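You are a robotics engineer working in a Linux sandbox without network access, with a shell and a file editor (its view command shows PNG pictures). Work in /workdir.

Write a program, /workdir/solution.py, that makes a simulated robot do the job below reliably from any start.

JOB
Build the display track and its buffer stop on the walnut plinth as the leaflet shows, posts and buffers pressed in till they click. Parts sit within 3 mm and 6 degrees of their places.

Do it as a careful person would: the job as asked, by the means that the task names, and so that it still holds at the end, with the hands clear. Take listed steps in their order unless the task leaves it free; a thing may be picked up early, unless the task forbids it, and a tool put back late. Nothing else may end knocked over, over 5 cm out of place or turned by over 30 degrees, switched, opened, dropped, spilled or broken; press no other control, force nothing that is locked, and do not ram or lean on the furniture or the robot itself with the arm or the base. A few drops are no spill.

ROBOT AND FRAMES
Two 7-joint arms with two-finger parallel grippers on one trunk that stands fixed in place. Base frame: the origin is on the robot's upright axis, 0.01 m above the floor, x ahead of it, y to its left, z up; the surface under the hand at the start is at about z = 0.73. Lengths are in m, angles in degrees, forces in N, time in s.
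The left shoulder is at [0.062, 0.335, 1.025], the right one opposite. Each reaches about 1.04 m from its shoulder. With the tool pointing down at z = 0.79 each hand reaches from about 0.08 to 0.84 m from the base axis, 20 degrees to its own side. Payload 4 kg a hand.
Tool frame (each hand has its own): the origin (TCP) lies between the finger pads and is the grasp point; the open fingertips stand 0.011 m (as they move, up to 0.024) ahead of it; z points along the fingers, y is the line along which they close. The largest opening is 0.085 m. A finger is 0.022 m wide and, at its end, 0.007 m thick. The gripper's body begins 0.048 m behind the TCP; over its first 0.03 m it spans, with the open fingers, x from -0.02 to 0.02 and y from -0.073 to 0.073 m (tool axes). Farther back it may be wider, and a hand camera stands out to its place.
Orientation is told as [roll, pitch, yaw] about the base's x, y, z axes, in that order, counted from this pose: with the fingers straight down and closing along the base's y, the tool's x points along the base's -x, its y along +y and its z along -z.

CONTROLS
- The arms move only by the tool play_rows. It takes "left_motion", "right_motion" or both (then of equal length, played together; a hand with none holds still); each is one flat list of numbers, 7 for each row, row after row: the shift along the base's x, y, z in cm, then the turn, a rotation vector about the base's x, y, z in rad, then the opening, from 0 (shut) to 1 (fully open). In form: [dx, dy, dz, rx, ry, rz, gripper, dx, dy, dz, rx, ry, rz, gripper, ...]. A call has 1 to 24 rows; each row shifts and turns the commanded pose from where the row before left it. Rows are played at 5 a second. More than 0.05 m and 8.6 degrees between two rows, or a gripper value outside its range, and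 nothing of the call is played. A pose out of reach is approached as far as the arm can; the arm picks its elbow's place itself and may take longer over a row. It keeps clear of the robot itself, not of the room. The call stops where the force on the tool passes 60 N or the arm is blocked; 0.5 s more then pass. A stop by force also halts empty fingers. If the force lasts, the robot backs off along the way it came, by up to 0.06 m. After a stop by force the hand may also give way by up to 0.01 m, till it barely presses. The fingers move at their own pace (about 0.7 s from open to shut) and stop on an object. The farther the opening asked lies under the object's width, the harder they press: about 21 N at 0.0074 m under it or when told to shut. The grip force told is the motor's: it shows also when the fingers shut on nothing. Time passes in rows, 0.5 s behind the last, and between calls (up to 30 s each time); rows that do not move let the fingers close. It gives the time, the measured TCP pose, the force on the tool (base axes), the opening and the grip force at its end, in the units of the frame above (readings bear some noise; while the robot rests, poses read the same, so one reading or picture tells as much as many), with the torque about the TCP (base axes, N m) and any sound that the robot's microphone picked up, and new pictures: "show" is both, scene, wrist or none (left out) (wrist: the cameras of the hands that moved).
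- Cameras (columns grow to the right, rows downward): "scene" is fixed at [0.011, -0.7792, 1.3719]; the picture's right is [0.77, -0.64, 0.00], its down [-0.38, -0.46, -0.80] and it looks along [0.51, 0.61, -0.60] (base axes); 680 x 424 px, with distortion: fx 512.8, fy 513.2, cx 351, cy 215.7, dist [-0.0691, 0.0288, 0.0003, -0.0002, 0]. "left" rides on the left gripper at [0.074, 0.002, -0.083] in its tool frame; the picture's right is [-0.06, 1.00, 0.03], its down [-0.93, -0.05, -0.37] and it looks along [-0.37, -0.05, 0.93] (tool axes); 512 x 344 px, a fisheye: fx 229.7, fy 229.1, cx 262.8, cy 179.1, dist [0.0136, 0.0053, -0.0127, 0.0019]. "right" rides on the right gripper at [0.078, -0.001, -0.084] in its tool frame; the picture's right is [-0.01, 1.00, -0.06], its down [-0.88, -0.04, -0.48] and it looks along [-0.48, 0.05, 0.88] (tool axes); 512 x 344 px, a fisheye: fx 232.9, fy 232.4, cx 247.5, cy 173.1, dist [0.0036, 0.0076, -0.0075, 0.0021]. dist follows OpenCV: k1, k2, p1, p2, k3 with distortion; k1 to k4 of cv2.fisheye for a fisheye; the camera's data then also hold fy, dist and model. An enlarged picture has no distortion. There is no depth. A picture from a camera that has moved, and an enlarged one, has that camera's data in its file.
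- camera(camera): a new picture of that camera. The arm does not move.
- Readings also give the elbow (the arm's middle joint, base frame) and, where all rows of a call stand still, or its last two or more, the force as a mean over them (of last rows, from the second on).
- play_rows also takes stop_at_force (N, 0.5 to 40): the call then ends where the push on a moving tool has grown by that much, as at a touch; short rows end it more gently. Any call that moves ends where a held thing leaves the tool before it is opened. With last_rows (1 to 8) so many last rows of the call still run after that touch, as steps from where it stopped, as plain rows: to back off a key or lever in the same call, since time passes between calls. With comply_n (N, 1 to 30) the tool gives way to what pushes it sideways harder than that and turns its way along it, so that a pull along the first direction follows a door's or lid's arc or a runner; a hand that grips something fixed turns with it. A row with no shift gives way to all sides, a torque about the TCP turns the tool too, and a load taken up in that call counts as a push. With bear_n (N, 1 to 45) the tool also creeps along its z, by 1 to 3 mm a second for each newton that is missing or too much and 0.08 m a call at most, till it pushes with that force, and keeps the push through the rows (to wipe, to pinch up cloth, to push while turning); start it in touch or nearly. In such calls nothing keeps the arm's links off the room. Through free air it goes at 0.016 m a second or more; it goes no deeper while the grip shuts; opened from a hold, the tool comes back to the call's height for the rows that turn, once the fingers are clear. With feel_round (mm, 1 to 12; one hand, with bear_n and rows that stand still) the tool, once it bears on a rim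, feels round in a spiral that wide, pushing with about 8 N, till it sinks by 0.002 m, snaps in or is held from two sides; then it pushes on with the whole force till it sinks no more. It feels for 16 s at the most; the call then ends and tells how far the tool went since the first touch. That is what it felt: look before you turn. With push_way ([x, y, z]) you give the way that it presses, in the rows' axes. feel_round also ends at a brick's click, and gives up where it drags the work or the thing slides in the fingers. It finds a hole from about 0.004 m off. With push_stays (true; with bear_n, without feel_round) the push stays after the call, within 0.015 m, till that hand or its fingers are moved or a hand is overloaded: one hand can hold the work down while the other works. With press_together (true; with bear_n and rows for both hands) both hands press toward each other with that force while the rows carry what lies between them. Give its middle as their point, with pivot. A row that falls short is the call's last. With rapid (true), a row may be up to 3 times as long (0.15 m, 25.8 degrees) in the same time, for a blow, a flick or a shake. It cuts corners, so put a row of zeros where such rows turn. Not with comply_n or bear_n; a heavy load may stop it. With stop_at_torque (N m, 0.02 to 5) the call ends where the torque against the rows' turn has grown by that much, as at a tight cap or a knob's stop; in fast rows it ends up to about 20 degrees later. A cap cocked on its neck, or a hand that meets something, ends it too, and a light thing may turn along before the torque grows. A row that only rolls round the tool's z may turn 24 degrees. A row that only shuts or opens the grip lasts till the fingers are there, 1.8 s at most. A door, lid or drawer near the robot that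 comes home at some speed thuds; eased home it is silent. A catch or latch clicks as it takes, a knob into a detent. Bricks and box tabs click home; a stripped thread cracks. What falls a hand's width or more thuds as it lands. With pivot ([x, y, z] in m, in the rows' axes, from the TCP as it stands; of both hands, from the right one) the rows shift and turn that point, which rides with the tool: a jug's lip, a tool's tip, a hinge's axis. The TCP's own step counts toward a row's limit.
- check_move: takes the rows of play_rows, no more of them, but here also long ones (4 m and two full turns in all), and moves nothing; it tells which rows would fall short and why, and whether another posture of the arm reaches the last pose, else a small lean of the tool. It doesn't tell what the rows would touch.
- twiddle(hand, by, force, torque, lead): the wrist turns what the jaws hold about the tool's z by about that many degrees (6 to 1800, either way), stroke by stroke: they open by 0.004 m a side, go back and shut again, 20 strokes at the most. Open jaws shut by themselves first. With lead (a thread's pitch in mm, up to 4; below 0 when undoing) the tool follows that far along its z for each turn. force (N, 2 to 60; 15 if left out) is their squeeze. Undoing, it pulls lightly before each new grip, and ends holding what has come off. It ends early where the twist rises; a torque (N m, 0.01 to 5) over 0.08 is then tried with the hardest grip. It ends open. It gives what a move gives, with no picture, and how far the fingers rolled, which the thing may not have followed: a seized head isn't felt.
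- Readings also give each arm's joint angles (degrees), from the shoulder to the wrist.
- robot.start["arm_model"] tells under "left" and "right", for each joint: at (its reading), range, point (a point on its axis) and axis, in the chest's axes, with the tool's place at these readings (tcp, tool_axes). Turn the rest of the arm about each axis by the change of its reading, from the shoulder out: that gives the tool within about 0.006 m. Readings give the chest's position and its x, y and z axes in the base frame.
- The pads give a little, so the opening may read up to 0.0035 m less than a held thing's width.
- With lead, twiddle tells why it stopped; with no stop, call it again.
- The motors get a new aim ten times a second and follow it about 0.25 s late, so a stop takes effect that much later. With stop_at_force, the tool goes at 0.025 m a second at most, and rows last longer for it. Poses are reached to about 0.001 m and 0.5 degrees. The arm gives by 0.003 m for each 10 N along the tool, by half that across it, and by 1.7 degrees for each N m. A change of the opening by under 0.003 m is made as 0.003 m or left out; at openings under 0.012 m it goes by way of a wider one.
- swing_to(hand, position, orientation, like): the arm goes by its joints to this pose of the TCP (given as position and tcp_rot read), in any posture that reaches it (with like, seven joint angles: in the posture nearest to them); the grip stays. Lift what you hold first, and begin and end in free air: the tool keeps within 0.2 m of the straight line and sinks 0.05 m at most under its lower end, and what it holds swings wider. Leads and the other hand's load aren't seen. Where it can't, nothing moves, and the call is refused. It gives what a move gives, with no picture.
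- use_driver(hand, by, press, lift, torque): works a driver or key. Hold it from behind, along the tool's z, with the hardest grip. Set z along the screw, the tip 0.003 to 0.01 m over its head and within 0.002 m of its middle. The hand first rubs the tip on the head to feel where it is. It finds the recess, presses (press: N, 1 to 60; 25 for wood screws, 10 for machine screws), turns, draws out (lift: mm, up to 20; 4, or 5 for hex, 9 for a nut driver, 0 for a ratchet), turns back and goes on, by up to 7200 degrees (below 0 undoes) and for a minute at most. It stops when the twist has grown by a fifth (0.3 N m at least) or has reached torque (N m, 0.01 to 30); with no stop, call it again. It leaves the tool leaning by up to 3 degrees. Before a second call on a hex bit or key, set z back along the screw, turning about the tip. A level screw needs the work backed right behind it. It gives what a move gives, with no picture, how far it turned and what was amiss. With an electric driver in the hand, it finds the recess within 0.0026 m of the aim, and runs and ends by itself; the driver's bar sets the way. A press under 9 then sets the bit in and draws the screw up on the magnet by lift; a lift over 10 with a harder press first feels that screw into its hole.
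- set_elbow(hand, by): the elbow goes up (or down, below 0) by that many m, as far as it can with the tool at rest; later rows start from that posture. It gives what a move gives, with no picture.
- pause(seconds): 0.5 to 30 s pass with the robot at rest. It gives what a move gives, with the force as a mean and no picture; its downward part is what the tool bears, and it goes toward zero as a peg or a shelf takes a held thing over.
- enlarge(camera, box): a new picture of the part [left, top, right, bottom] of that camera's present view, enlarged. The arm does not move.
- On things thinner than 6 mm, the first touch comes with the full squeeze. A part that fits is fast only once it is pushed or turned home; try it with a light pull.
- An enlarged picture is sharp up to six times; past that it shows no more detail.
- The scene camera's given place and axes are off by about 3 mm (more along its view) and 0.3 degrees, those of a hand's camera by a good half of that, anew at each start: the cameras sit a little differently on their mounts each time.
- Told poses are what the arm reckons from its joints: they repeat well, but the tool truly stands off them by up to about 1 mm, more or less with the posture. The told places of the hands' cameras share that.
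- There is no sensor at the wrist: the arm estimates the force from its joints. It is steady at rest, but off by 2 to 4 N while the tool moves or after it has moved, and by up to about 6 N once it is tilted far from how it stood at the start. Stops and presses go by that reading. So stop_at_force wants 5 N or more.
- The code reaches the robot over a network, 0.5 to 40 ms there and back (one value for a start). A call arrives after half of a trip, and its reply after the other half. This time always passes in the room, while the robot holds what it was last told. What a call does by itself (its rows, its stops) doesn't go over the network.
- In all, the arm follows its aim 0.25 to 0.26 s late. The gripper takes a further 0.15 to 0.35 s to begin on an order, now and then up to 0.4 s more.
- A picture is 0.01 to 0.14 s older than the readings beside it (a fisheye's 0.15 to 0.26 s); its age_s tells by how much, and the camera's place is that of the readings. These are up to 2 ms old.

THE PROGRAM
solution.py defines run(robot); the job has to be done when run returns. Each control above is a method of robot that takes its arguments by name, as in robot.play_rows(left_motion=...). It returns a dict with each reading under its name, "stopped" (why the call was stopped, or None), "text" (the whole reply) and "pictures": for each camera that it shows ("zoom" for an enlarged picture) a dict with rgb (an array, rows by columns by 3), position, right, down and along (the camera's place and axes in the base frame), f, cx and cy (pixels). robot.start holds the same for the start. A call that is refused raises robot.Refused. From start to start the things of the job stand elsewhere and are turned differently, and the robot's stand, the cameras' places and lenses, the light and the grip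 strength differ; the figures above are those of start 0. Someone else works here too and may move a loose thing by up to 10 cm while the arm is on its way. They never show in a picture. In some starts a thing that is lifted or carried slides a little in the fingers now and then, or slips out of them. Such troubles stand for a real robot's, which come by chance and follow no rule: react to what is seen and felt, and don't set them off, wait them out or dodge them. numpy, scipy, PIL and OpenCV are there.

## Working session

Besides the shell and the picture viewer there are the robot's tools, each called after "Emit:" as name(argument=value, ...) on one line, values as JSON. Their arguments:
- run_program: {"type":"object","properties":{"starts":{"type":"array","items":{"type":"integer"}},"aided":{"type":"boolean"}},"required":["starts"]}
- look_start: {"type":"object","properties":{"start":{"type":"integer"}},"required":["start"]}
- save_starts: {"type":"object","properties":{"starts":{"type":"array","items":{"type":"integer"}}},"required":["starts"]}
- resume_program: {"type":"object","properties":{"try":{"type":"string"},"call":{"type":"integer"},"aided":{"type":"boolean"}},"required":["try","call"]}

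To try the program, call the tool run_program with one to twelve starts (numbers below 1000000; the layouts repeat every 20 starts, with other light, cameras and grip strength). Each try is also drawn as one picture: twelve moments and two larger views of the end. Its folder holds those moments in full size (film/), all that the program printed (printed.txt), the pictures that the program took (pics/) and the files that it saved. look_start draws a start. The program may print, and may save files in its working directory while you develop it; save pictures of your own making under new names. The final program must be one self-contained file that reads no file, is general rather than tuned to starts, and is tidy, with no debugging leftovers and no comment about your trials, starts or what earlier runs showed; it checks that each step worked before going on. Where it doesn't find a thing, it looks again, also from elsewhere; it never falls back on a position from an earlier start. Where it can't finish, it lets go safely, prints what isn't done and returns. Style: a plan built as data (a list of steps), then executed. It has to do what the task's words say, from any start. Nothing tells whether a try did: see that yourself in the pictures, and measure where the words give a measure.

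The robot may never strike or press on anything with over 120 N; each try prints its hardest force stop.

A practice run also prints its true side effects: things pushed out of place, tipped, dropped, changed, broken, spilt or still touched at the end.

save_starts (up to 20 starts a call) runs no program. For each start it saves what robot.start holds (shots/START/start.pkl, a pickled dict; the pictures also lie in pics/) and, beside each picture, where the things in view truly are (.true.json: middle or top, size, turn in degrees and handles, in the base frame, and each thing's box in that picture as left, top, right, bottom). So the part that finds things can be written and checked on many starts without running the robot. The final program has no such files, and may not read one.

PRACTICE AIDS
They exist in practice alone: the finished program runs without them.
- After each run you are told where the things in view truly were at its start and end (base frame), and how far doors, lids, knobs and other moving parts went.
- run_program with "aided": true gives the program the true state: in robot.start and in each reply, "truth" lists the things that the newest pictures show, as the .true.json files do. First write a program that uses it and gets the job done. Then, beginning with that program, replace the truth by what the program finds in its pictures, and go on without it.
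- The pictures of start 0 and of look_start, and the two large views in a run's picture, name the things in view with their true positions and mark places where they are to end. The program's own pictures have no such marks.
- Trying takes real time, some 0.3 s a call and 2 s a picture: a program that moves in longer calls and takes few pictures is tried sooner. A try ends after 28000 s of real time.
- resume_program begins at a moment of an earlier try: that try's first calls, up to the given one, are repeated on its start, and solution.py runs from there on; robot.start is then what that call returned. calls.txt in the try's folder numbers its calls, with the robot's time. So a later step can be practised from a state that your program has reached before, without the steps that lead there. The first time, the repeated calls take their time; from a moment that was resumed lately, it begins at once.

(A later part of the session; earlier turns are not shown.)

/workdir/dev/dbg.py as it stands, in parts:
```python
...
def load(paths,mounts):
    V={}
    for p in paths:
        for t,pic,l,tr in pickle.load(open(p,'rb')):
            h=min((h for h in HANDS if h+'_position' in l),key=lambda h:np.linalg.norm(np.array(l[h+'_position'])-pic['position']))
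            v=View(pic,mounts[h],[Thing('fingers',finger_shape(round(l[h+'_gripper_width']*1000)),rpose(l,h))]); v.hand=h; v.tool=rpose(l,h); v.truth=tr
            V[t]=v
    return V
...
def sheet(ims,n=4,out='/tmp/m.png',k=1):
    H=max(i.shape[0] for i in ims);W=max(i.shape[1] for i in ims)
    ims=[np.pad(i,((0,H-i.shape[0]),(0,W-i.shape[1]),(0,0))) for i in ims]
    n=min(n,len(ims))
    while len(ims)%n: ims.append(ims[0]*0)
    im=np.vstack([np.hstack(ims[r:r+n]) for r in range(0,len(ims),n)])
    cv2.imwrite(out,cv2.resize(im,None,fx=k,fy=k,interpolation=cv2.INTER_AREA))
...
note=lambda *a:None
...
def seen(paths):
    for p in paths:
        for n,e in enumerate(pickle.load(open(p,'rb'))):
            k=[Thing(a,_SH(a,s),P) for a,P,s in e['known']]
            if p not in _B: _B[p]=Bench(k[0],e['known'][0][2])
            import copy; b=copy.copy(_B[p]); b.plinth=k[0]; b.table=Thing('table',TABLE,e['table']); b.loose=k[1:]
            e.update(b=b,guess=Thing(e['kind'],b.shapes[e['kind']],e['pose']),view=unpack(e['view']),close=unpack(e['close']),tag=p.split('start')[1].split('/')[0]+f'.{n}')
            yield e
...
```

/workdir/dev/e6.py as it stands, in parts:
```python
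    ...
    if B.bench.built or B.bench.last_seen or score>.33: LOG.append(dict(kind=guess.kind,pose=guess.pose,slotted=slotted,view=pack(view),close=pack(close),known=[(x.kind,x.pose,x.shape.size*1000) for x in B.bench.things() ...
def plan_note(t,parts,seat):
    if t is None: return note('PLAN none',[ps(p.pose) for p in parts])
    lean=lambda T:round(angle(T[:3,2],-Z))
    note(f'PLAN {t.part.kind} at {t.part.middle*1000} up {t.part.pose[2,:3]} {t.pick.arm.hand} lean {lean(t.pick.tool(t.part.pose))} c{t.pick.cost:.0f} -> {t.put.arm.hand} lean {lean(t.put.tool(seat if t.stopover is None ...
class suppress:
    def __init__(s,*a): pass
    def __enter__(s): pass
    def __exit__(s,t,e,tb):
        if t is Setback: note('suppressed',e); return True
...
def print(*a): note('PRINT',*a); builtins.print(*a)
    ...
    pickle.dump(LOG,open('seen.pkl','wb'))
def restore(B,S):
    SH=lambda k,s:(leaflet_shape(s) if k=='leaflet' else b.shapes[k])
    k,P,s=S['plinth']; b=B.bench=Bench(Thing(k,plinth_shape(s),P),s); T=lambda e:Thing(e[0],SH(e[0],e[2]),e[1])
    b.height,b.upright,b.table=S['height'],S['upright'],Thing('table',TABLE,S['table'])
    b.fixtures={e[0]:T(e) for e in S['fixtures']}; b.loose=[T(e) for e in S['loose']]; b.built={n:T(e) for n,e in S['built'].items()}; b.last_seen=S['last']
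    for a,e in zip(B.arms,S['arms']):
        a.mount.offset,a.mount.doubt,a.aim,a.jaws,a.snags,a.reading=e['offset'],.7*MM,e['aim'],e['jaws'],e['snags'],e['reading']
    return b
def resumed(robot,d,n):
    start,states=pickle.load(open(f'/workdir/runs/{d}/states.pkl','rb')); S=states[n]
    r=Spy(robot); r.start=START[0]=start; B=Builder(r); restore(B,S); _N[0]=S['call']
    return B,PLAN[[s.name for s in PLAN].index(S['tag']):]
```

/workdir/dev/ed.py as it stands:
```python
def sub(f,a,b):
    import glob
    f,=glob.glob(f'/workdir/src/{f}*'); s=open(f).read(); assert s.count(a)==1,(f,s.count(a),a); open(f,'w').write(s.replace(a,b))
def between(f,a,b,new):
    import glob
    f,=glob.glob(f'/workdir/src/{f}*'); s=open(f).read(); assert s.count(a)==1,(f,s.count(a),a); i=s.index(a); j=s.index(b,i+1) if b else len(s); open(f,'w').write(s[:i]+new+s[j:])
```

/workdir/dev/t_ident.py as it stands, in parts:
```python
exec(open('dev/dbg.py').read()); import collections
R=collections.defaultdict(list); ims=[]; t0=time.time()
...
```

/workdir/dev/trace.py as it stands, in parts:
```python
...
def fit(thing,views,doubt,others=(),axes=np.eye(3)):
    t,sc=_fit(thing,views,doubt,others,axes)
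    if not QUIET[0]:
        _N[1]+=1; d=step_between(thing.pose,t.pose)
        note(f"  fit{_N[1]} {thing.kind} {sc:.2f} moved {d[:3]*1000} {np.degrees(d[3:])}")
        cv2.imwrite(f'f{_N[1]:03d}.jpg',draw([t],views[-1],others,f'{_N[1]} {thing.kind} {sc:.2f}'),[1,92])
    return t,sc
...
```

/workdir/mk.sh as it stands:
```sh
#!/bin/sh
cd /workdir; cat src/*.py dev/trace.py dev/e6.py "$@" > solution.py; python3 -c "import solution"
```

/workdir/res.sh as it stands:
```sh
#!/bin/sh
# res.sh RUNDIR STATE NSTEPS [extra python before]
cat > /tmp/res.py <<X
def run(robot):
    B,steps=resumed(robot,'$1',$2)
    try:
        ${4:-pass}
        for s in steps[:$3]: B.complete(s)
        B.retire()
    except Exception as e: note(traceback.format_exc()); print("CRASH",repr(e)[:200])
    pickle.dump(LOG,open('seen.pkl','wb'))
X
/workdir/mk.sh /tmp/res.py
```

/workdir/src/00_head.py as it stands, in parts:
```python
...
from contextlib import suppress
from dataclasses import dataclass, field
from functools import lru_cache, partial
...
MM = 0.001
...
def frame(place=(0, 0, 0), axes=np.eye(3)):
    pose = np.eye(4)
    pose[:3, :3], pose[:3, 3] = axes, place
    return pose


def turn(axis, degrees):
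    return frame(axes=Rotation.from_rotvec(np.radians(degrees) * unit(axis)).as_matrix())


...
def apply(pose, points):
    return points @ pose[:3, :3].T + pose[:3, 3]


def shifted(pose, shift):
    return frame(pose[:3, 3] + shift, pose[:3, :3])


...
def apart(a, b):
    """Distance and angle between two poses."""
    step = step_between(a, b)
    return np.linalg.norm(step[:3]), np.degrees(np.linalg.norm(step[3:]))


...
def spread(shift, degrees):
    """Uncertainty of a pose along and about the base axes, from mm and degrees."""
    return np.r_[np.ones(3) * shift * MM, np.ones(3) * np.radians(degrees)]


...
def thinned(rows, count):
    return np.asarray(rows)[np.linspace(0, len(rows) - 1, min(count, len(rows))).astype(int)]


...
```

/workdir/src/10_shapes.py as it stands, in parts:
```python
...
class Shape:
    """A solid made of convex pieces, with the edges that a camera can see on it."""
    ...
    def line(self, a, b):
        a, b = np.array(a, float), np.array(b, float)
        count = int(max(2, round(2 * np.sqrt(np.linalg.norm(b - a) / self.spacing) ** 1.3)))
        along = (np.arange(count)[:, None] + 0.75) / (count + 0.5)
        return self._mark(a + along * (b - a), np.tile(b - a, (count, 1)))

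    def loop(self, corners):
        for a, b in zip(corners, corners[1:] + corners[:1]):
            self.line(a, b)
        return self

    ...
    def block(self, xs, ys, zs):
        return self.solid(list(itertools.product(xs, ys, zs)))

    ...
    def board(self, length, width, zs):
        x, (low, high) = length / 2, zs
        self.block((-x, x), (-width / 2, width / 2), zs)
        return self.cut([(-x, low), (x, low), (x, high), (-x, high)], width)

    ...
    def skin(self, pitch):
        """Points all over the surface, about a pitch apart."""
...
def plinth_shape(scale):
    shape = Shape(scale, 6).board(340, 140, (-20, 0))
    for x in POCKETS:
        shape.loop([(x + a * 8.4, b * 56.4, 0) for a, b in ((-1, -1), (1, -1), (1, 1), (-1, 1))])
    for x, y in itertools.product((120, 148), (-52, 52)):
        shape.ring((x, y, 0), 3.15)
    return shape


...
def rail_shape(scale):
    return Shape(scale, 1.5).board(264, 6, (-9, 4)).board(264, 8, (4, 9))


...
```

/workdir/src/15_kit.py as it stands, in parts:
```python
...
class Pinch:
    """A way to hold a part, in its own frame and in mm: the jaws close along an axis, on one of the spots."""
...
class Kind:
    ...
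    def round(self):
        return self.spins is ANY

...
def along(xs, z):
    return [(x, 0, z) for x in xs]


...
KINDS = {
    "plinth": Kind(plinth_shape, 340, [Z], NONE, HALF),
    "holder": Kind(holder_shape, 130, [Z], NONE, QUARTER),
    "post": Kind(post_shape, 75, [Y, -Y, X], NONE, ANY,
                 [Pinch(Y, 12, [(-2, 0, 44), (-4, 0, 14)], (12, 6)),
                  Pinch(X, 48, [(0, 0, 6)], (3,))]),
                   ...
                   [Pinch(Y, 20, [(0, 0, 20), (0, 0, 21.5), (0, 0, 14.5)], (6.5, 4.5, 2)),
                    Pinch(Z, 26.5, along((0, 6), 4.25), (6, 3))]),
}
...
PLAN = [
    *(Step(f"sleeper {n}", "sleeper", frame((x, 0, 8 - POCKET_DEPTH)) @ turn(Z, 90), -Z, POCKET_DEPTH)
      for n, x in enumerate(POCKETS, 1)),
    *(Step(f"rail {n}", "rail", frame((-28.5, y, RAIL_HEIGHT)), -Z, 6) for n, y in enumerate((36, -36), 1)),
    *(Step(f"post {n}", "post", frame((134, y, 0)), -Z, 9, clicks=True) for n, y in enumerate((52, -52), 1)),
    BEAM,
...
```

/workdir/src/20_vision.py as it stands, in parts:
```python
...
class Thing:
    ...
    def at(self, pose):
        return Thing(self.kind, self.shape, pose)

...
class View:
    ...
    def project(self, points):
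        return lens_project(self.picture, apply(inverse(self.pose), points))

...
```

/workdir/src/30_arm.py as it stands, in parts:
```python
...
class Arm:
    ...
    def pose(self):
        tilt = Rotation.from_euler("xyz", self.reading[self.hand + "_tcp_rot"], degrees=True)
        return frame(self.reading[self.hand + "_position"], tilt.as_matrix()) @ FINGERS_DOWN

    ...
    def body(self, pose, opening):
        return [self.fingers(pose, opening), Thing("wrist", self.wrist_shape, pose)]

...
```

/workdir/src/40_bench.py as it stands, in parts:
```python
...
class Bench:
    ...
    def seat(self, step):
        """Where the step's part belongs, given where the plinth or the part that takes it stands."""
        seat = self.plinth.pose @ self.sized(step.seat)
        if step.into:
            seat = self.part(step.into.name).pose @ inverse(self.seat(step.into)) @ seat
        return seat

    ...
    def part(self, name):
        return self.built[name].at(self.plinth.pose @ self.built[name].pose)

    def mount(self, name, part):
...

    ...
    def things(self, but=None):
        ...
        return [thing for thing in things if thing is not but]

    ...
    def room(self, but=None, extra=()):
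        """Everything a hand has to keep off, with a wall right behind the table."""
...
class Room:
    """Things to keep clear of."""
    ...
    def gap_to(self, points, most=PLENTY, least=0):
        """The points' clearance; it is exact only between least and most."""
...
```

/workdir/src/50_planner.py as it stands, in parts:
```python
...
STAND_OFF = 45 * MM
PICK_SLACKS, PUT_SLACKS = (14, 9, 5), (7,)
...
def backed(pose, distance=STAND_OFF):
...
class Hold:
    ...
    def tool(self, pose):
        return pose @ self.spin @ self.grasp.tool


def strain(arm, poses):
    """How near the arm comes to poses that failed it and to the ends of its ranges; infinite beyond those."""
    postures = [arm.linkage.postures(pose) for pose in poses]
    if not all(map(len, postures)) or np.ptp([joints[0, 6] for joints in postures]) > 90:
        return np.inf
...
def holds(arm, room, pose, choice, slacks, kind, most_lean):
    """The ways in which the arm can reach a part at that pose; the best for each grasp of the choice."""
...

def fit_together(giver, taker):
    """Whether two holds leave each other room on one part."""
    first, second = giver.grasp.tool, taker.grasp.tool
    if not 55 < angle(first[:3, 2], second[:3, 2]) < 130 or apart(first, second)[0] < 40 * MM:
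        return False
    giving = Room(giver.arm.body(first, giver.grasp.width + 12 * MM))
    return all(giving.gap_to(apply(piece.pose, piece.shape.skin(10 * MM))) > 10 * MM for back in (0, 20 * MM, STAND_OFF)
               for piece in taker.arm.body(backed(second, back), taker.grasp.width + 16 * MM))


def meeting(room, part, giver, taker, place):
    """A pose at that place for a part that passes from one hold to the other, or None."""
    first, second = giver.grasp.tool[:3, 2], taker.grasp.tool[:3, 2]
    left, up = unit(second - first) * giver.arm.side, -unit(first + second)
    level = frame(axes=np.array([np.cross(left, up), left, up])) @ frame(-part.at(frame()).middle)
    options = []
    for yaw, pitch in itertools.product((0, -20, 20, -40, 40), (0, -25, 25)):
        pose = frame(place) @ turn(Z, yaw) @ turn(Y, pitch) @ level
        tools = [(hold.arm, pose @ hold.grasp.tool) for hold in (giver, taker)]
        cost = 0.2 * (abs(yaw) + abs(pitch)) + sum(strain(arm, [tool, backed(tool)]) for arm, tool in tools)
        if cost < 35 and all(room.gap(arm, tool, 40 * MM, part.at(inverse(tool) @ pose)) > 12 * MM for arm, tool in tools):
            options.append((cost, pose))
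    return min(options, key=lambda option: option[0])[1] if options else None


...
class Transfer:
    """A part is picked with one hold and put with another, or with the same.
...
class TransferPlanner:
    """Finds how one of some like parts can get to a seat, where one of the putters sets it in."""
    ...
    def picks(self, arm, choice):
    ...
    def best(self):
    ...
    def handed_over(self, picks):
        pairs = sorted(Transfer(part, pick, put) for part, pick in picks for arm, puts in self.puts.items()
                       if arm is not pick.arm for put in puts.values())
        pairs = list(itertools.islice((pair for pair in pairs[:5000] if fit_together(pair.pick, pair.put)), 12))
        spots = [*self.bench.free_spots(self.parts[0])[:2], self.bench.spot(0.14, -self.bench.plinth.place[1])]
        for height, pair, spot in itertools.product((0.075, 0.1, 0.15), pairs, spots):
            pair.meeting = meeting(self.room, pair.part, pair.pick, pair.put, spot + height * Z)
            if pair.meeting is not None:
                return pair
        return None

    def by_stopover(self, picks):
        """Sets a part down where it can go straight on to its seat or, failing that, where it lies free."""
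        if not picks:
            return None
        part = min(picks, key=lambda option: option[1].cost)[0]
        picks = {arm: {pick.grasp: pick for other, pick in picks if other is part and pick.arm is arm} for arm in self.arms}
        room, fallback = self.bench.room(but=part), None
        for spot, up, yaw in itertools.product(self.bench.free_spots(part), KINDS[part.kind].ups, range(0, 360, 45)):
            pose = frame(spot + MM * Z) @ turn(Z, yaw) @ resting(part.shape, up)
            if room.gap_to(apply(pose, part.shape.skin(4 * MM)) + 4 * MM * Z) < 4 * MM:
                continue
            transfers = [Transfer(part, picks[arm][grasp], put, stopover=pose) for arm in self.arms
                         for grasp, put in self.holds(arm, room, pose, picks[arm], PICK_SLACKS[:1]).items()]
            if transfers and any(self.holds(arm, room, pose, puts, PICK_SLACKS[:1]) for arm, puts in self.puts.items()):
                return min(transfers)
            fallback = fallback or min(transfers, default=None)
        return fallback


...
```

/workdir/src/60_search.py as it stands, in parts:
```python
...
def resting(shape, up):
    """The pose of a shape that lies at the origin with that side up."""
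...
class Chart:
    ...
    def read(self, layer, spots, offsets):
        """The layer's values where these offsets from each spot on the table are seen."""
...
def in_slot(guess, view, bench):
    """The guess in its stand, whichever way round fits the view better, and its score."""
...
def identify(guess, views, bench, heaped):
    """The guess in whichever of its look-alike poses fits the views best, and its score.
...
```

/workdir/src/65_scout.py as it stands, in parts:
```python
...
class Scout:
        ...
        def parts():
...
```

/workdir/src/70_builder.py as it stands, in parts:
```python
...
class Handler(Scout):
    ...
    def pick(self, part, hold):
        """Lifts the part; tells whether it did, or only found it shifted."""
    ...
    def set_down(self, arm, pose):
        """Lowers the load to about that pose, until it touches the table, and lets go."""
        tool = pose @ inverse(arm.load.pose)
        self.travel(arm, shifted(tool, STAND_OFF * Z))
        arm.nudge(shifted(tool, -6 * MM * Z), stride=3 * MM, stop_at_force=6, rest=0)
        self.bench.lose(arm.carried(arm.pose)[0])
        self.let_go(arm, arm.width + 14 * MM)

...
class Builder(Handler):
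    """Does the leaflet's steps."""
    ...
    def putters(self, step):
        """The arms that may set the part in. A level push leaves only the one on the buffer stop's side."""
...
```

```bash
cd /workdir && export OMP_NUM_THREADS=1 && cat >> dev/dbg.py <<'E'
def offline(d,n):
    src=open('/workdir/dev/e6.py').read(); exec(src[src.index('def restore'):src.index('def resumed')]+src[src.index('def plan_note'):src.index('class suppress')].replace(' note(',' print('),globals())
    start,states=pickle.load(open(f'/workdir/runs/{d}/states.pkl','rb'))
    class R: pass
    R.start=start; B=Builder(R); return B,restore(B,states[n]),PLAN[[s.name for s in PLAN].index(states[n]['tag'])]
E
python3 - <<'E'
exec(open('dev/ed.py').read())
between('50','def fit_together(','def meeting(','''def leave_room(giver, taker):
    """Whether two holds leave each other room on one part."""
    giving = Room(giver.arm.body(giver.grasp.tool, giver.grasp.width + 12 * MM))
    return all(giving.gap_to(apply(piece.pose, piece.shape.skin(10 * MM)), 9 * MM, 8 * MM) > 8 * MM
               for back in (0, 20 * MM, STAND_OFF)
               for piece in taker.arm.body(backed(taker.grasp.tool, back), taker.grasp.width + 16 * MM))


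''')
between('50','        pairs = sorted(Transfer','        spots = [*self','''        picks = [(part, twin) for part, pick in picks for twin in pick.twins(KINDS[part.kind].spins)]
        puts = [put for puts in self.puts.values() for put in puts.values()]
        if not picks or not puts or KINDS[self.parts[0].kind].round:
            return None
        first, second = np.array([pick.grasp.tool for _, pick in picks]), np.array([put.grasp.tool for put in puts])
        cosines = first[:, :3, 2] @ second[:, :3, 2].T
        fitting = np.argwhere((cosines < 0.57) & (cosines > -0.88) & (cdist(first[:, :3, 3], second[:, :3, 3]) > 40 * MM))
        pairs = sorted(Transfer(*picks[i], puts[j]) for i, j in fitting if picks[i][1].arm is not puts[j].arm)
        pairs = list(itertools.islice((pair for pair in thinned(pairs, 8000) if leave_room(pair.pick, pair.put)), 16))
''')
sub('50','''        return pose @ self.spin @ self.grasp.tool
''','''        return pose @ self.spin @ self.grasp.tool

    def twins(self, spins):
        """The same hold, told for each of the spins that leave the part unchanged."""
        return [replace(self, grasp=replace(self.grasp, tool=turn(Z, spin) @ self.grasp.tool), spin=self.spin @ turn(Z, -spin))
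                for spin in spins]
''')
sub('00','import dataclass, field','import dataclass, field, replace')
exec(open('dev/dbg.py').read())
B,b,step=offline('014_start100',5)
import copy
loose=list(b.loose)
def go(step,p):
    b.loose=[x for x in loose if x.kind!=p.kind]+[p]
    t0=time.time(); t=TransferPlanner(b,B.arms,B.putters(step),[p],b.seat(step),47).best(); print(f'{time.time()-t0:.1f}s',end=' '); plan_note(t,[p],b.seat(step))
for name in ['sleeper 6','rail 2','post 2','beam','buffer 2','lantern']:
    step=[s for s in PLAN if s.name==name][0]
    for s in PLAN[:PLAN.index(step)]: b.mount(s.name,Thing(s.kind,b.shapes[s.kind],b.seat(s)))
    loose=[x for x in loose if x.kind not in [s.kind for s in PLAN[:PLAN.index(step)]]]
    for up in KINDS[step.kind].ups:
        for yaw in (20,130,250):
            go(step,Thing(step.kind,b.shapes[step.kind],frame((.5,.25,b.height))@turn(Z,yaw)@resting(b.shapes[step.kind],up)))
E
```

```text
1.4s PLAN sleeper at [500.   250.   737.03] up [0. 0. 1.] left lean 0 c10 -> left lean 0 c16  
1.3s PLAN sleeper at [500.   250.   737.03] up [0. 0. 1.] left lean 0 c10 -> left lean 0 c16  
1.2s PLAN sleeper at [500.   250.   737.03] up [0. 0. 1.] left lean 0 c10 -> left lean 0 c16  
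1.5s PLAN sleeper at [500.   250.   737.03] up [0. 1. 0.] left lean 15 c46 -> right lean 0 c24 MEET [474.82 183.64 803.5 ] 
1.5s PLAN sleeper at [500.   250.   737.03] up [0. 1. 0.] left lean 15 c46 -> right lean 0 c24 MEET [474.82 183.64 803.5 ] 
1.4s PLAN sleeper at [500.   250.   737.03] up [0. 1. 0.] left lean 15 c46 -> right lean 0 c24 MEET [474.82 183.64 803.5 ] 
1.5s PLAN sleeper at [500.   250.   737.03] up [ 0. -1.  0.] left lean 15 c46 -> right lean 0 c24 MEET [474.82 183.64 803.5 ] 
1.5s PLAN sleeper at [500.   250.   737.03] up [ 0. -1.  0.] left lean 15 c46 -> right lean 0 c24 MEET [474.82 183.64 803.5 ] 
1.4s PLAN sleeper at [500.   250.   737.03] up [ 0. -1.  0.] left lean 15 c46 -> right lean 0 c24 MEET [474.82 183.64 803.5 ] 
2.4s PLAN sleeper at [500.   250.   737.03] up [ 0.  0. -1.] left lean 15 c13 -> right lean 15 c30 MEET [474.82 183.64 803.5 ] 
2.8s PLAN sleeper at [500.   250.   737.03] up [ 0.  0. -1.] left lean 15 c13 -> right lean 15 c30 MEET [474.82 183.64 803.5 ] 
3.2s PLAN sleeper at [500.   250.   737.03] up [ 0.  0. -1.] left lean 15 c13 -> right lean 15 c35 MEET [474.82 183.64 803.5 ] 
1.6s PLAN rail at [500.  250.  738.1] up [0. 0. 1.] left lean 0 c0 -> left lean 0 c3  
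1.6s PLAN rail at [500.  250.  738.1] up [0. 0. 1.] left lean 0 c0 -> left lean 0 c3  
1.5s PLAN rail at [500.  250.  738.1] up [0. 0. 1.] left lean 0 c0 -> left lean 0 c3  
1.3s PLAN rail at [500.   250.   732.77] up [0. 1. 0.] left lean 0 c55 -> right lean 15 c6 MEET [474.82 183.64 803.5 ] 
1.3s PLAN rail at [500.   250.   732.77] up [0. 1. 0.] left lean 0 c55 -> right lean 15 c6 MEET [474.82 183.64 803.5 ] 
1.3s PLAN rail at [500.   250.   732.77] up [0. 1. 0.] left lean 0 c55 -> right lean 15 c6 MEET [474.82 183.64 803.5 ] 
1.3s PLAN rail at [500.   250.   732.77] up [ 0. -1.  0.] left lean 0 c55 -> right lean 15 c6 MEET [474.82 183.64 803.5 ] 
1.2s PLAN rail at [500.   250.   732.77] up [ 0. -1.  0.] left lean 0 c55 -> right lean 15 c6 MEET [474.82 183.64 803.5 ] 
1.2s PLAN rail at [500.   250.   732.77] up [ 0. -1.  0.] left lean 0 c55 -> right lean 15 c6 MEET [474.82 183.64 803.5 ] 
5.5s PLAN rail at [500.  250.  738.1] up [ 0.  0. -1.] left lean 0 c0 -> right lean 30 c34 MEET [474.82 183.64 878.5 ] 
5.7s PLAN rail at [500.  250.  738.1] up [ 0.  0. -1.] left lean 0 c0 -> right lean 30 c34 MEET [474.82 183.64 878.5 ] 
5.5s PLAN rail at [500.  250.  738.1] up [ 0.  0. -1.] left lean 0 c0 -> right lean 30 c34 MEET [474.82 183.64 878.5 ] 
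0.4s PLAN post at [500.  250.  734.9] up [0. 1. 0.] left lean 0 c40 -> right lean 0 c0 MEET [454.17 185.81 782.02] 
0.3s PLAN post at [500.  250.  734.9] up [0. 1. 0.] left lean 0 c40 -> right lean 0 c0 MEET [454.17 185.81 782.02] 
0.3s PLAN post at [500.  250.  734.9] up [0. 1. 0.] left lean 0 c40 -> right lean 0 c0 MEET [454.17 185.81 782.02] 
0.3s PLAN post at [500.  250.  734.9] up [ 0. -1.  0.] left lean 0 c40 -> right lean 0 c0 MEET [454.17 185.81 782.02] 
0.3s PLAN post at [500.  250.  734.9] up [ 0. -1.  0.] left lean 0 c40 -> right lean 0 c0 MEET [454.17 185.81 782.02] 
0.3s PLAN post at [500.  250.  734.9] up [ 0. -1.  0.] left lean 0 c40 -> right lean 0 c0 MEET [454.17 185.81 782.02] 
0.3s PLAN post at [500.   250.   754.09] up [1. 0. 0.] right lean 45 c25 -> right lean 45 c18  
0.3s PLAN post at [500.   250.   754.09] up [1. 0. 0.] right lean 45 c34 -> right lean 45 c18  
0.5s PLAN post at [500.   250.   754.09] up [1. 0. 0.] left lean 0 c15 -> right lean 0 c0 MEET [454.17 185.81 782.02] 
1.7s PLAN beam at [500.   250.   735.97] up [0. 1. 0.] left lean 0 c51 -> right lean 15 c13 MEET [474.82 183.64 803.5 ] 
1.7s PLAN beam at [500.   250.   735.97] up [0. 1. 0.] left lean 0 c51 -> right lean 15 c13 MEET [474.82 183.64 803.5 ] 
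1.6s PLAN beam at [500.   250.   735.97] up [0. 1. 0.] left lean 0 c51 -> right lean 15 c13 MEET [474.82 183.64 803.5 ] 
1.6s PLAN beam at [500.   250.   735.97] up [ 0. -1.  0.] left lean 0 c51 -> right lean 15 c13 MEET [474.82 183.64 803.5 ] 
1.7s PLAN beam at [500.   250.   735.97] up [ 0. -1.  0.] left lean 0 c51 -> right lean 15 c13 MEET [474.82 183.64 803.5 ] 
1.7s PLAN beam at [500.   250.   735.97] up [ 0. -1.  0.] left lean 0 c51 -> right lean 15 c13 MEET [474.82 183.64 803.5 ] 
1.4s PLAN beam at [500.   250.   740.23] up [0. 0. 1.] left lean 15 c6 -> left lean 15 c13  
1.3s PLAN beam at [500.   250.   740.23] up [0. 0. 1.] left lean 15 c6 -> left lean 15 c13  
1.3s PLAN beam at [500.   250.   740.23] up [0. 0. 1.] left lean 15 c6 -> left lean 15 c13  
4.0s PLAN beam at [500.   250.   740.23] up [ 0.  0. -1.] left lean 15 c13 -> right lean 15 c20 MEET [474.82 183.64 828.5 ] 
3.9s PLAN beam at [500.   250.   740.23] up [ 0.  0. -1.] left lean 15 c20 -> right lean 15 c13 MEET [474.82 183.64 828.5 ] 
4.2s PLAN beam at [500.   250.   740.23] up [ 0.  0. -1.] left lean 15 c20 -> right lean 15 c13 MEET [474.82 183.64 828.5 ] 
1.0s PLAN buffer at [500.49 250.18 737.23] up [0.98 0.   0.2 ] right lean 4 c12 -> right lean 15 c6  
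0.9s PLAN buffer at [499.66 250.4  737.23] up [0.98 0.   0.2 ] right lean 4 c21 -> right lean 15 c6  
0.8s PLAN buffer at [499.82 249.51 737.23] up [0.98 0.   0.2 ] right lean 11 c12 -> right lean 0 c0  
3.4s PLAN buffer at [500.   250.   742.63] up [ 0.  0. -1.] left lean 0 c14 -> left lean 0 c14  STOP [390.88  66.37 748.16] [180.   0.   0.]
3.4s PLAN buffer at [500.   250.   742.63] up [ 0.  0. -1.] left lean 0 c14 -> left lean 0 c14  STOP [390.88  66.37 748.16] [180.   0.   0.]
3.4s PLAN buffer at [500.   250.   742.63] up [ 0.  0. -1.] left lean 0 c14 -> left lean 0 c14  STOP [390.88  66.37 748.16] [180.   0.   0.]
5.3s PLAN lantern at [500.   250.   748.23] up [0. 0. 1.] right lean 15 c13 -> right lean 15 c6  
5.6s PLAN lantern at [500.   250.   748.23] up [0. 0. 1.] right lean 15 c13 -> right lean 15 c6  
5.4s PLAN lantern at [500.   250.   748.23] up [0. 0. 1.] right lean 15 c13 -> right lean 15 c6  
3.1s PLAN lantern at [500.   250.   735.97] up [1. 0. 0.] right lean 45 c58 -> right lean 45 c50  
3.2s PLAN lantern at [500.   250.   735.97] up [1. 0. 0.] left lean 45 c57 -> left lean 45 c57  
3.1s PLAN lantern at [500.   250.   735.97] up [1. 0. 0.] left lean 45 c50 -> left lean 45 c57  
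```

```bash
cd /workdir && export OMP_NUM_THREADS=1 && python3 - <<'E'
exec(open('dev/ed.py').read())
sub('15','''                    Pinch(Z, 26.5, along((0, 6), 4.25), (6, 3))]),''','''                    Pinch(Z, 26.5, along((0, 6), 4.25), (6, 3)),
                    Pinch(Y, 15, [(0, 0, -1)], (6, 4))]),''')
sub('50','(0, -20, 20, -40, 40), (0, -25, 25)):','(0, -20, 20, -40, 40), (0, -25, 25, -55, 55, -85, 85)):')
sub('50','''            pose = frame(spot + MM * Z) @ turn(Z, yaw) @ resting(part.shape, up)
            if room.gap_to(apply(pose, part.shape.skin(4 * MM)) + 4 * MM * Z) < 4 * MM:''','''            pose = frame(spot + 6 * MM * Z) @ turn(Z, yaw) @ resting(part.shape, up)
            if room.gap_to(apply(pose, part.shape.skin(4 * MM))) < 5 * MM:''')
sub('50','''            if transfers and any(self.holds(arm, room, pose, puts, PICK_SLACKS[:1]) for arm, puts in self.puts.items()):
                return min(transfers)
            fallback = fallback or min(transfers, default=None)
        return fallback''','''            if transfers and any(self.holds(arm, room, shifted(pose, -6 * MM * Z), puts, PICK_SLACKS[:1])
                                 for arm, puts in self.puts.items()):
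                return min(transfers)
            fallback = fallback or min(transfers, default=None)
        return fallback if fallback and apart(fallback.stopover, part.pose)[0] > 40 * MM else None''')
sub('70','shifted(tool, -6 * MM * Z), stride=3 * MM','shifted(tool, -10 * MM * Z), stride=3 * MM')
exec(open('dev/dbg.py').read())
ims=[]
for e in seen(['runs/012_start6/seen.pkl','runs/012_start11/seen.pkl','runs/012_start14/seen.pkl','runs/011_start5/seen.pkl','runs/011_start6/seen.pkl']):
    if e['kind']=='rail' and not e['slotted'] and e['truth'] and np.linalg.norm(e['truth']['centre']-e['guess'].middle)<15:
        b=e['b']; t,s=identify(e['guess'],[e['close']],b,False)
        if s<.45: continue
        t2,s2=fit(t.at(t.pose@turn(X,180)),[e['close']],spread(np.array([1.5,1.5,.6]),.5),b.things())
        print(e['tag'],t.pose[2,:3],round(s,2),round(s2,2),e['truth'])
        v=e['close']
        for end in (-1,1):
            c=v.project(apply(t.pose,X*.122*end*b.scale)); k=6
            ims.append(cv2.warpAffine(cv2.convertScaleAbs(v.picture['rgb'][:,:,::-1],None,1.8),np.array([[k,0,150-k*c[0]],[0,k,150-k*c[1]]]),(300,300),flags=cv2.INTER_CUBIC))
sheet(ims,6)
E
```

```text
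6.12 [-0.02 -0.09  1.  ] 0.66 0.51 {'name': 'black rail', 'centre': [0.309, 0.098, 0.753], 'size': [0.245, 0.007, 0.017], 'yaw': 94.0, 'tilt': 0, 'foot_top_z': [0.744, 0.761]}
11.14 [0.01 0.02 1.  ] 0.68 0.61 {'name': 'black rail', 'centre': [0.313, -0.068, 0.75], 'size': [0.285, 0.009, 0.019], 'yaw': 76.0, 'tilt': 0, 'foot_top_z': [0.74, 0.759]}
14.13 [-0.01  0.   -1.  ] 0.59 0.57 {'name': 'black rail', 'centre': [0.295, -0.046, 0.746], 'size': [0.255, 0.008, 0.017], 'yaw': -100.0, 'tilt': 0, 'foot_top_z': [0.737, 0.755]}
5.47 [-0.   -0.03  1.  ] 0.73 0.5 {'name': 'black rail', 'centre': [0.629, 0.145, 0.747], 'size': [0.252, 0.008, 0.017], 'yaw': 104.0, 'tilt': 0, 'foot_top_z': [0.739, 0.756]}
5.50 [0.   0.02 1.  ] 0.47 0.41 {'name': 'black rail', 'centre': [0.629, 0.145, 0.747], 'size': [0.252, 0.008, 0.017], 'yaw': 104.0, 'tilt': 0, 'foot_top_z': [0.739, 0.756]}
5.63 [ 0.01 -0.01  1.  ] 0.59 0.48 {'name': 'black rail', 'centre': [0.629, 0.145, 0.747], 'size': [0.252, 0.008, 0.017], 'yaw': 104.0, 'tilt': 0, 'foot_top_z': [0.739, 0.756]}
5.64 [ 0.01 -0.03  1.  ] 0.81 0.64 {'name': 'black rail', 'centre': [0.629, 0.145, 0.747], 'size': [0.252, 0.008, 0.017], 'yaw': 104.0, 'tilt': 0, 'foot_top_z': [0.739, 0.756]}
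6.16 [ 0.   -0.03 -1.  ] 0.53 0.42 {'name': 'black rail', 'centre': [0.404, 0.085, 0.758], 'size': [0.245, 0.007, 0.017], 'yaw': -76.0, 'tilt': 0, 'foot_top_z': [0.75, 0.767]}
6.36 [-0.    0.02  1.  ] 0.75 0.62 {'name': 'black rail', 'centre': [0.309, 0.098, 0.753], 'size': [0.245, 0.007, 0.017], 'yaw': 94.0, 'tilt': 0, 'foot_top_z': [0.744, 0.761]}
```

View /tmp/m.png

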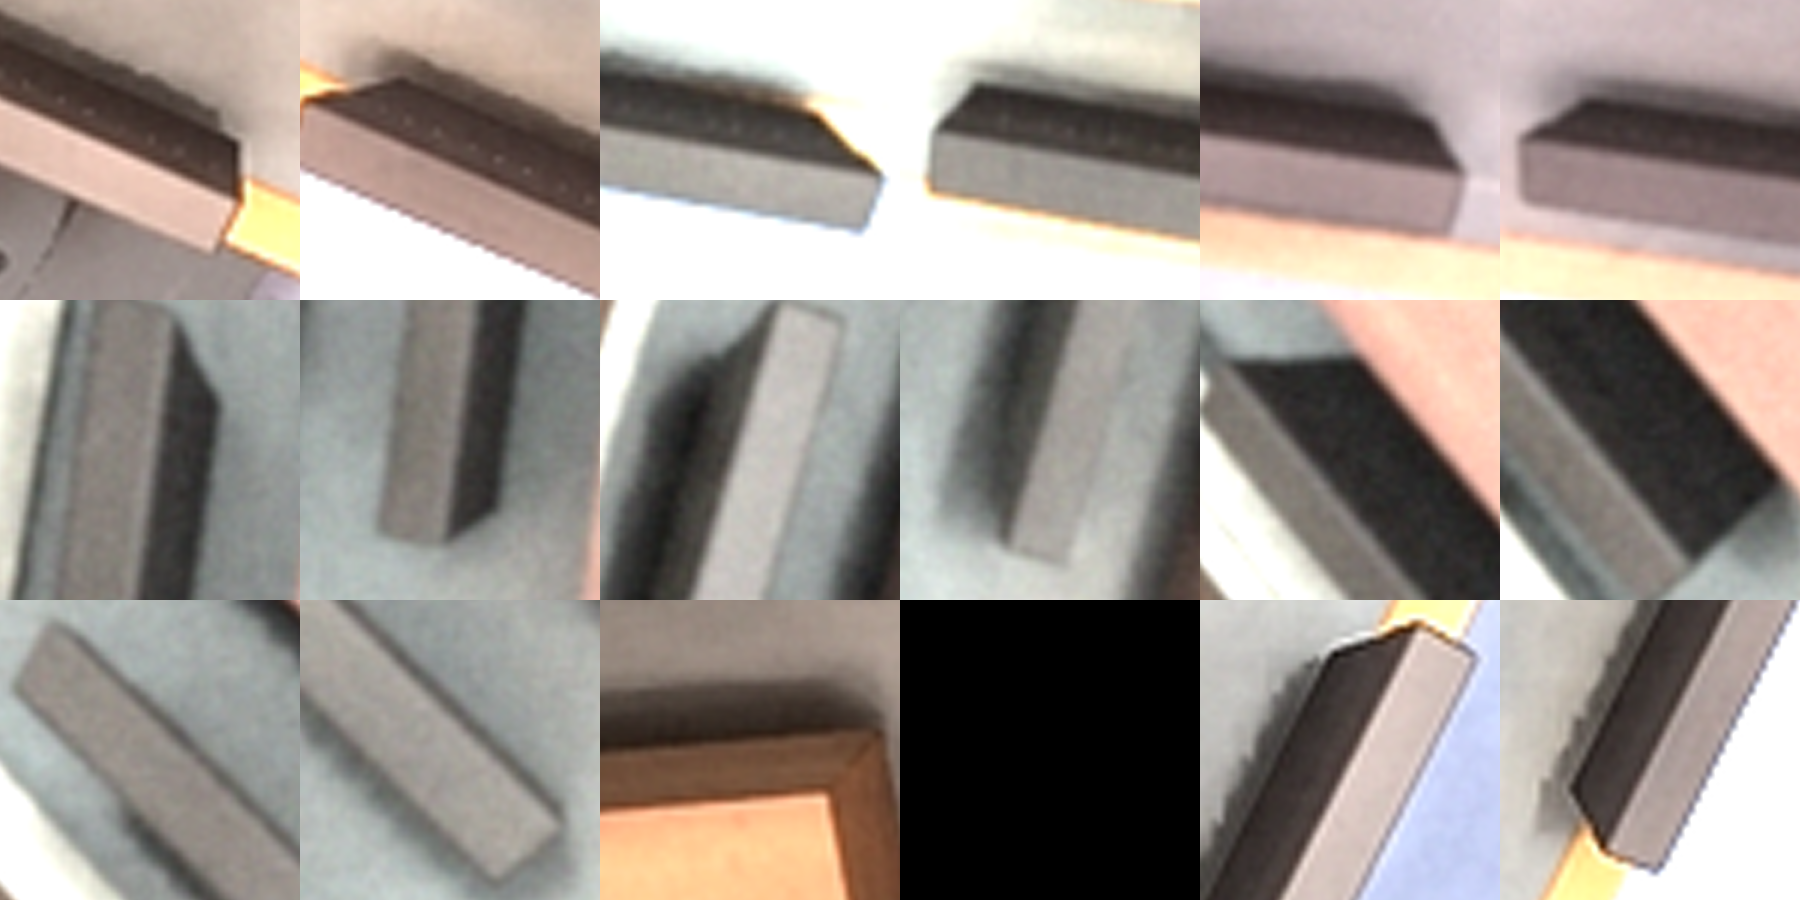

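```bash
cd /workdir && export OMP_NUM_THREADS=1 && python3 - <<'E'
exec(open('dev/ed.py').read())
sub('10','''    return Shape(scale, 1.5).board(264, 6, (-9, 4)).board(264, 8, (4, 9))
''','''    """The lower edge of the head does not show from above, so it is drawn a little under it."""
    shape = Shape(scale, 1.5).board(264, 6, (-9, 4)).block((-132, 132), (-4, 4), (4, 9))
    top, under = ([(132 * a, y * b, z) for a, b in CORNERS] for y, z in ((4, 9), (3.6, 4)))
    for corner in top:
        shape.line(corner, corner - 5 * Z)
    return shape.loop(top).loop(under)
''')
sub('10','for a, b in ((-1, -1), (1, -1), (1, 1), (-1, 1))])','for a, b in CORNERS])')
sub('10','''PEG = [''','''CORNERS = ((-1, -1), (1, -1), (1, 1), (-1, 1))
PEG = [''')
exec(open('dev/dbg.py').read())
for e in seen(['runs/012_start6/seen.pkl','runs/012_start5/seen.pkl','runs/012_start11/seen.pkl','runs/012_start14/seen.pkl','runs/011_start5/seen.pkl','runs/011_start6/seen.pkl']):
    if e['kind']=='rail' and e['truth']:
        b=e['b']; t,s=in_slot(e['guess'],e['close'],b) if e['slotted'] else identify(e['guess'],[e['close']],b,False)
        d=np.linalg.norm(e['truth']['centre']-t.middle)*1000
        if s<.4 and d>5: continue
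        t2,s2=fit(t.at(t.pose@turn(X,180)),[e['close']],spread(np.array([1.5,1.5,.6]),.5),b.things())
        print(e['tag'],e['slotted'],t.pose[2,:3],round(s,2),round(s2,2),round(d,1))
E
./res.sh 014_start100 5 20
```

```text
6.10 True [0.   0.01 1.  ] 0.73 0.63 0.8
6.12 False [-0.02 -0.09  1.  ] 0.68 0.46 2.2
5.18 True [-0.  0.  1.] 0.74 0.47 0.7
5.47 False [-0.    0.04  1.  ] 0.58 0.39 39.7
11.12 True [ 0.   -0.01  1.  ] 0.85 0.49 0.3
11.14 False [0.01 0.01 1.  ] 0.79 0.59 0.6
14.11 True [-0. -0.  1.] 0.59 0.42 1.5
14.13 False [-0.02  0.01  1.  ] 0.68 0.53 1.8Traceback (most recent call last):
  File "<stdin>", line 17, in <module>
AttributeError: 'NoneType' object has no attribute 'middle'
```

Emit:
resume_program(try="014_start100", call=187)

```text
start 100: the program ran to its end; ended at 919 s after 436 calls; force stops 0; side effects: none; picture: runs/015_start100/film.png
truly, at the start (base frame, m): walnut track plinth middle [0.501, -0.116, 0.741], turned -98.0 degrees; oak sleeper middle [0.406, 0.111, 0.738], turned -100.0 degrees; oak sleeper middle [0.481, 0.221, 0.738], turned -37.0 degrees; oak sleeper middle [0.532, 0.307, 0.738], turned 94.0 degrees; oak sleeper middle [0.369, 0.214, 0.738], turned 47.0 degrees; oak sleeper middle [0.399, 0.285, 0.738], turned 75.0 degrees; oak sleeper middle [0.722, 0.139, 0.738], turned 98.0 degrees; black rail middle [0.365, -0.056, 0.746], turned -98.0 degrees; black rail middle [0.404, -0.067, 0.746], turned -98.0 degrees; red stop beam middle [0.385, -0.459, 0.737], turned -43.0 degrees; brass stop lantern middle [0.708, -0.365, 0.75], turned -35.0 degrees; buffer stop post middle [0.49, -0.368, 0.777], turned 78.0 degrees; buffer stop post middle [0.547, -0.38, 0.777], turned 78.0 degrees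; black buffer middle [0.443, -0.333, 0.738], turned -47.0 degrees; black buffer middle [0.333, -0.277, 0.739], turned -115.0 degrees; buffer parts holder middle [0.512, -0.403, 0.738], turned -102.0 degrees
truly, at the end (base frame, m): walnut track plinth middle [0.5, -0.136, 0.741], turned -100.0 degrees; oak sleeper middle [0.525, 0.01, 0.754], turned -100.0 degrees; oak sleeper middle [0.486, -0.219, 0.754], turned 80.0 degrees; oak sleeper middle [0.509, -0.082, 0.754], turned -100.0 degrees; oak sleeper middle [0.501, -0.128, 0.754], turned 80.0 degrees; oak sleeper middle [0.517, -0.036, 0.754], turned 80.0 degrees; oak sleeper middle [0.494, -0.173, 0.754], turned -100.0 degrees; black rail middle [0.542, -0.112, 0.766], turned 80.0 degrees; black rail middle [0.467, -0.101, 0.766], turned -100.0 degrees; red stop beam middle [0.477, -0.271, 0.817], turned 168.0 degrees; brass stop lantern middle [0.708, -0.365, 0.75], turned -35.0 degrees; buffer stop post middle [0.422, -0.268, 0.783], turned -100.0 degrees; buffer stop post middle [0.529, -0.289, 0.784], turned -100.0 degrees; black buffer middle [0.464, -0.309, 0.765], turned 64.0 degrees; black buffer middle [0.511, -0.259, 0.818], turned -11.0 degrees; walnut piston crosshead middle [0.373, 0.586, 0.751], turned -60.0 degrees
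sleeper 6: the sleeper sits askew in the fingers
rail 1: the rail is not in its seat
buffer 1: the buffer is not in its seat
buffer 1: the plinth is no longer where it was
buffer 1: the plinth is no longer where it was
buffer 1: the plinth is no longer where it was
buffer 1: the plinth is no longer where it was
buffer 1: the plinth is no longer where it was
CRASH Setback('buffer 1 failed 6 times')
```

```bash
cd /workdir && cat > tr.sh <<'E'
#!/bin/sh
# tr.sh RUN [from-regex] [nlines] : outline ; with V=1 all lines
f=/workdir/runs/$1/trace.txt
if [ -n "$V" ]; then awk -v p="${2:-STEP}" '$0~p{q=1} q' $f | grep -vE '^lined' | sed -E 's/ +/ /g; s/\[ /[/g; s/(\.[0-9])[0-9]{3,}/\1/g; s/stop_at_force/saf/; s/stopped: //; s/the commanded pose now lies/cmd/' | head -${3:-60} | cut -c1-${W:-150}
else awk -v p="${2:-STEP}" '$0~p{q=1} q' $f | grep -vE '^(  #|lined|cal|leaflet|plinth)' | awk '/^  fit/{if($3<0.55) printf "[%s %s %s] ",$1,$2,$3; next} /^missing/{printf "m%.1f ",$2; next} /^seen/{printf "(short %s off %s) ",$(NF-2),$NF; next} /^STEP/{printf "\n"} {printf "%s | ",$0}' | sed -E 's/ +/ /g; s/\[ /[/g; s/ missing \{\}//; s/([0-9]{3})\.[0-9]*/\1/g' | head -${3:-60} | cut -c1-${W:-900}; echo; fi
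E
chmod +x tr.sh; ./tr.sh 015_start100 STEP 13
```

```text
STEP sleeper 6 call 187 state 0 cpu 1 | PLAN sleeper at [480 219 736] up [0. 0.01 -1. ] left lean 30 c22 -> right lean 0 c24 MEET [474 183 828 ] | [fit3 sleeper 0.25] [fit4 sleeper 0.24] [fit5 sleeper 0.24] [fit6 sleeper 0.24] PRINT sleeper 6: the sleeper sits askew in the fingers | 
STEP sleeper 6 call 226 state 1 cpu 9 missing {'sleeper': 1} | J sleeper slot0 score 0.94 at [474 184 736] up [-0.03 0.01 -1. ] n0 | FOUND state 2 | PLAN sleeper at [474 184 736] up [-0.03 0.01 -1. ] left lean 29 c36 -> right lean 0 c10 MEET [474 182 803 ] | check: right hand would fall short: row 11, 12, 13, 14, 15, 16, 17, 18 (row 11: joint 4 at its end (1 is at the shoulder); short by 0.022 m and 3.0 degrees; another posture of the arm reaches the last pose) | check: right hand would fall short: row 13, 14, 15, 16, 17, 18, 19, 20 (row 13: joint 4 at its end (1 is at the shoulder); short by 0.018 m and 9.0 degrees; another posture of the arm reaches the last pose) | check: right hand would fall short: row 12, 13, 14, 15, 16, 17, 18 (row 12: joint 4 at its end (1 is at the shoulder); short by 0.032 m and 4.0 degrees; another posture of the arm reaches the last pose) | check: right hand 
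STEP rail 1 call 283 state 3 cpu 14 | PLAN rail at [363 -56.2 743] up [-0.01 0. 1. ] right lean 0 c10 -> right lean 0 c10 | [fit21 rail 0.37] [fit22 rail 0.54] m-1.5 (short -0.0 off 4.4) (short 0.0 off 2.7) PRINT rail 1: the rail is not in its seat | 
STEP rail 1 call 313 state 4 cpu 17 | PLAN rail at [542 -96.43 764] up [0. -0.04 1. ] right lean 30 c13 -> right lean 30 c12 | [fit35 rail 0.47] [fit36 rail 0.51] [fit37 rail 0.48] m0.1 (short -0.0 off 1.7) 
STEP rail 2 call 338 state 5 cpu 19 | PLAN rail at [403 -67.55 743] up [-0.01 -0. 1. ] right lean 0 c10 -> right lean 0 c10 | [fit46 rail 0.35] m-1.9 (short -0.0 off 2.7) [fit57 rail 0.51] (short 0.0 off 2.1) 
STEP post 1 call 363 state 6 cpu 22 | PLAN post at [545 -379 775] up [0. 0. 1.] right lean 0 c0 -> right lean 0 c0 | m0.3 (short 1.5 off 0.5) 
STEP post 2 call 384 state 7 cpu 23 | PLAN post at [486 -366 775 ] up [0. 0. 1.] right lean 0 c0 -> right lean 0 c0 | m3.9 m0.8 (short 1.1 off 1.5) 
STEP beam call 406 state 8 cpu 23 | PLAN beam at [382 -458 735] up [-0.01 1. -0.01] right lean 1 c51 -> left lean 15 c20 MEET [474 182 803 ] | check: right hand would fall short: row 16, 17, 18, 19, 20, 21, 22, 23, 24 (row 16: joint 5, 7 at its end (1 is at the shoulder); short by 0.022 m and 8.0 degrees; another posture of the arm reaches the last pose) | check: left hand would fall short: row 19, 20, 21, 22, 23, 24 (row 19: joint 5, 7 at its end (1 is at the shoulder); short by 0.013 m and 5.0 degrees; another posture of the arm reaches the last pose) | m1.4 (short 0.0 off 1.3) 
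STEP buffer 1 call 444 state 9 cpu 26 | PLAN buffer at [440 -335 737] up [0.98 0. 0.19] right lean 11 c4 -> right lean 0 c2 | m5.4 m-5.9 [fit97 work 0.13] [fit98 work 0.43] [fit100 buffer 0.25] [fit101 buffer 0.32] [fit102 work 0.39] [fit103 work 0.40] [fit105 buffer 0.22] [fit106 buffer 0.30] [fit107 work 0.49] [fit108 work 0.49] [fit109 beam 0.52] [fit110 buffer 0.24] [fit111 buffer 0.25] PRINT buffer 1: the buffer is not in its seat | 
STEP buffer 1 call 489 state 10 cpu 29 missing {'buffer': 1} | J buffer slot0 score 0.37 at [516 -250 807] up [0.98 -0.03 0.21] n4 | J buffer slot2 score 0.41 at [513 -249 812] up [1. -0.04 -0.02] n7 | J buffer slot0 score 0.32 at [551 -199 758] up [0.97 0.01 0.25] n8 | FOUND state 11 | PLAN buffer at [330 -279 737] up [0.98 -0. 0.19] right lean 4 c7 -> right lean 14 c17 | [fit115 work 0.48] [fit116 work 0.47] [fit119 work 0.49] [fit120 work 0.49] m2.7 m-4.6 [fit122 work 0.14] [fit123 work 0.27] PRINT buffer 1: the plinth is no longer where it was | 
STEP buffer 1 call 547 state 12 cpu 46 missing {'buffer': 1} | [fit125 work 0.23] [fit126 work 0.23] PRINT buffer 1: the plinth is no longer where it was | [fit127 work 0.51] [fit128 work 0.52] [fit129 work 0.39] [fit130 work 0.21] [fit131 work 0.17] [fit132 work 0.17] [fit133 work 0.12] [fit134 work 0.52] [fit135 work 0.36] [fit136 work 0.53] [fit137 work 0.18] [fit138 work 0.16] [fit139 work 0.15] [fit140 work 0.16] 
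STEP buffer 1 call 571 state 13 cpu 54 missing {'buffer': 1} | [fit142 work 0.24] [fit143 work 0.24] PRINT buffer 1: the plinth is no longer where it was | [fit144 work 0.51] [fit145 work 0.52] [fit146 work 0.40] [fit147 work 0.17] [fit148 work 0.20] [fit149 work 0.17] [fit150 work 0.12] [fit151 work 0.53] [fit152 work 0.43] [fit153 work 0.38] [fit154 work 0.21] [fit155 work 0.20] [fit156 work 0.16] [fit157 work 0.16] 
```

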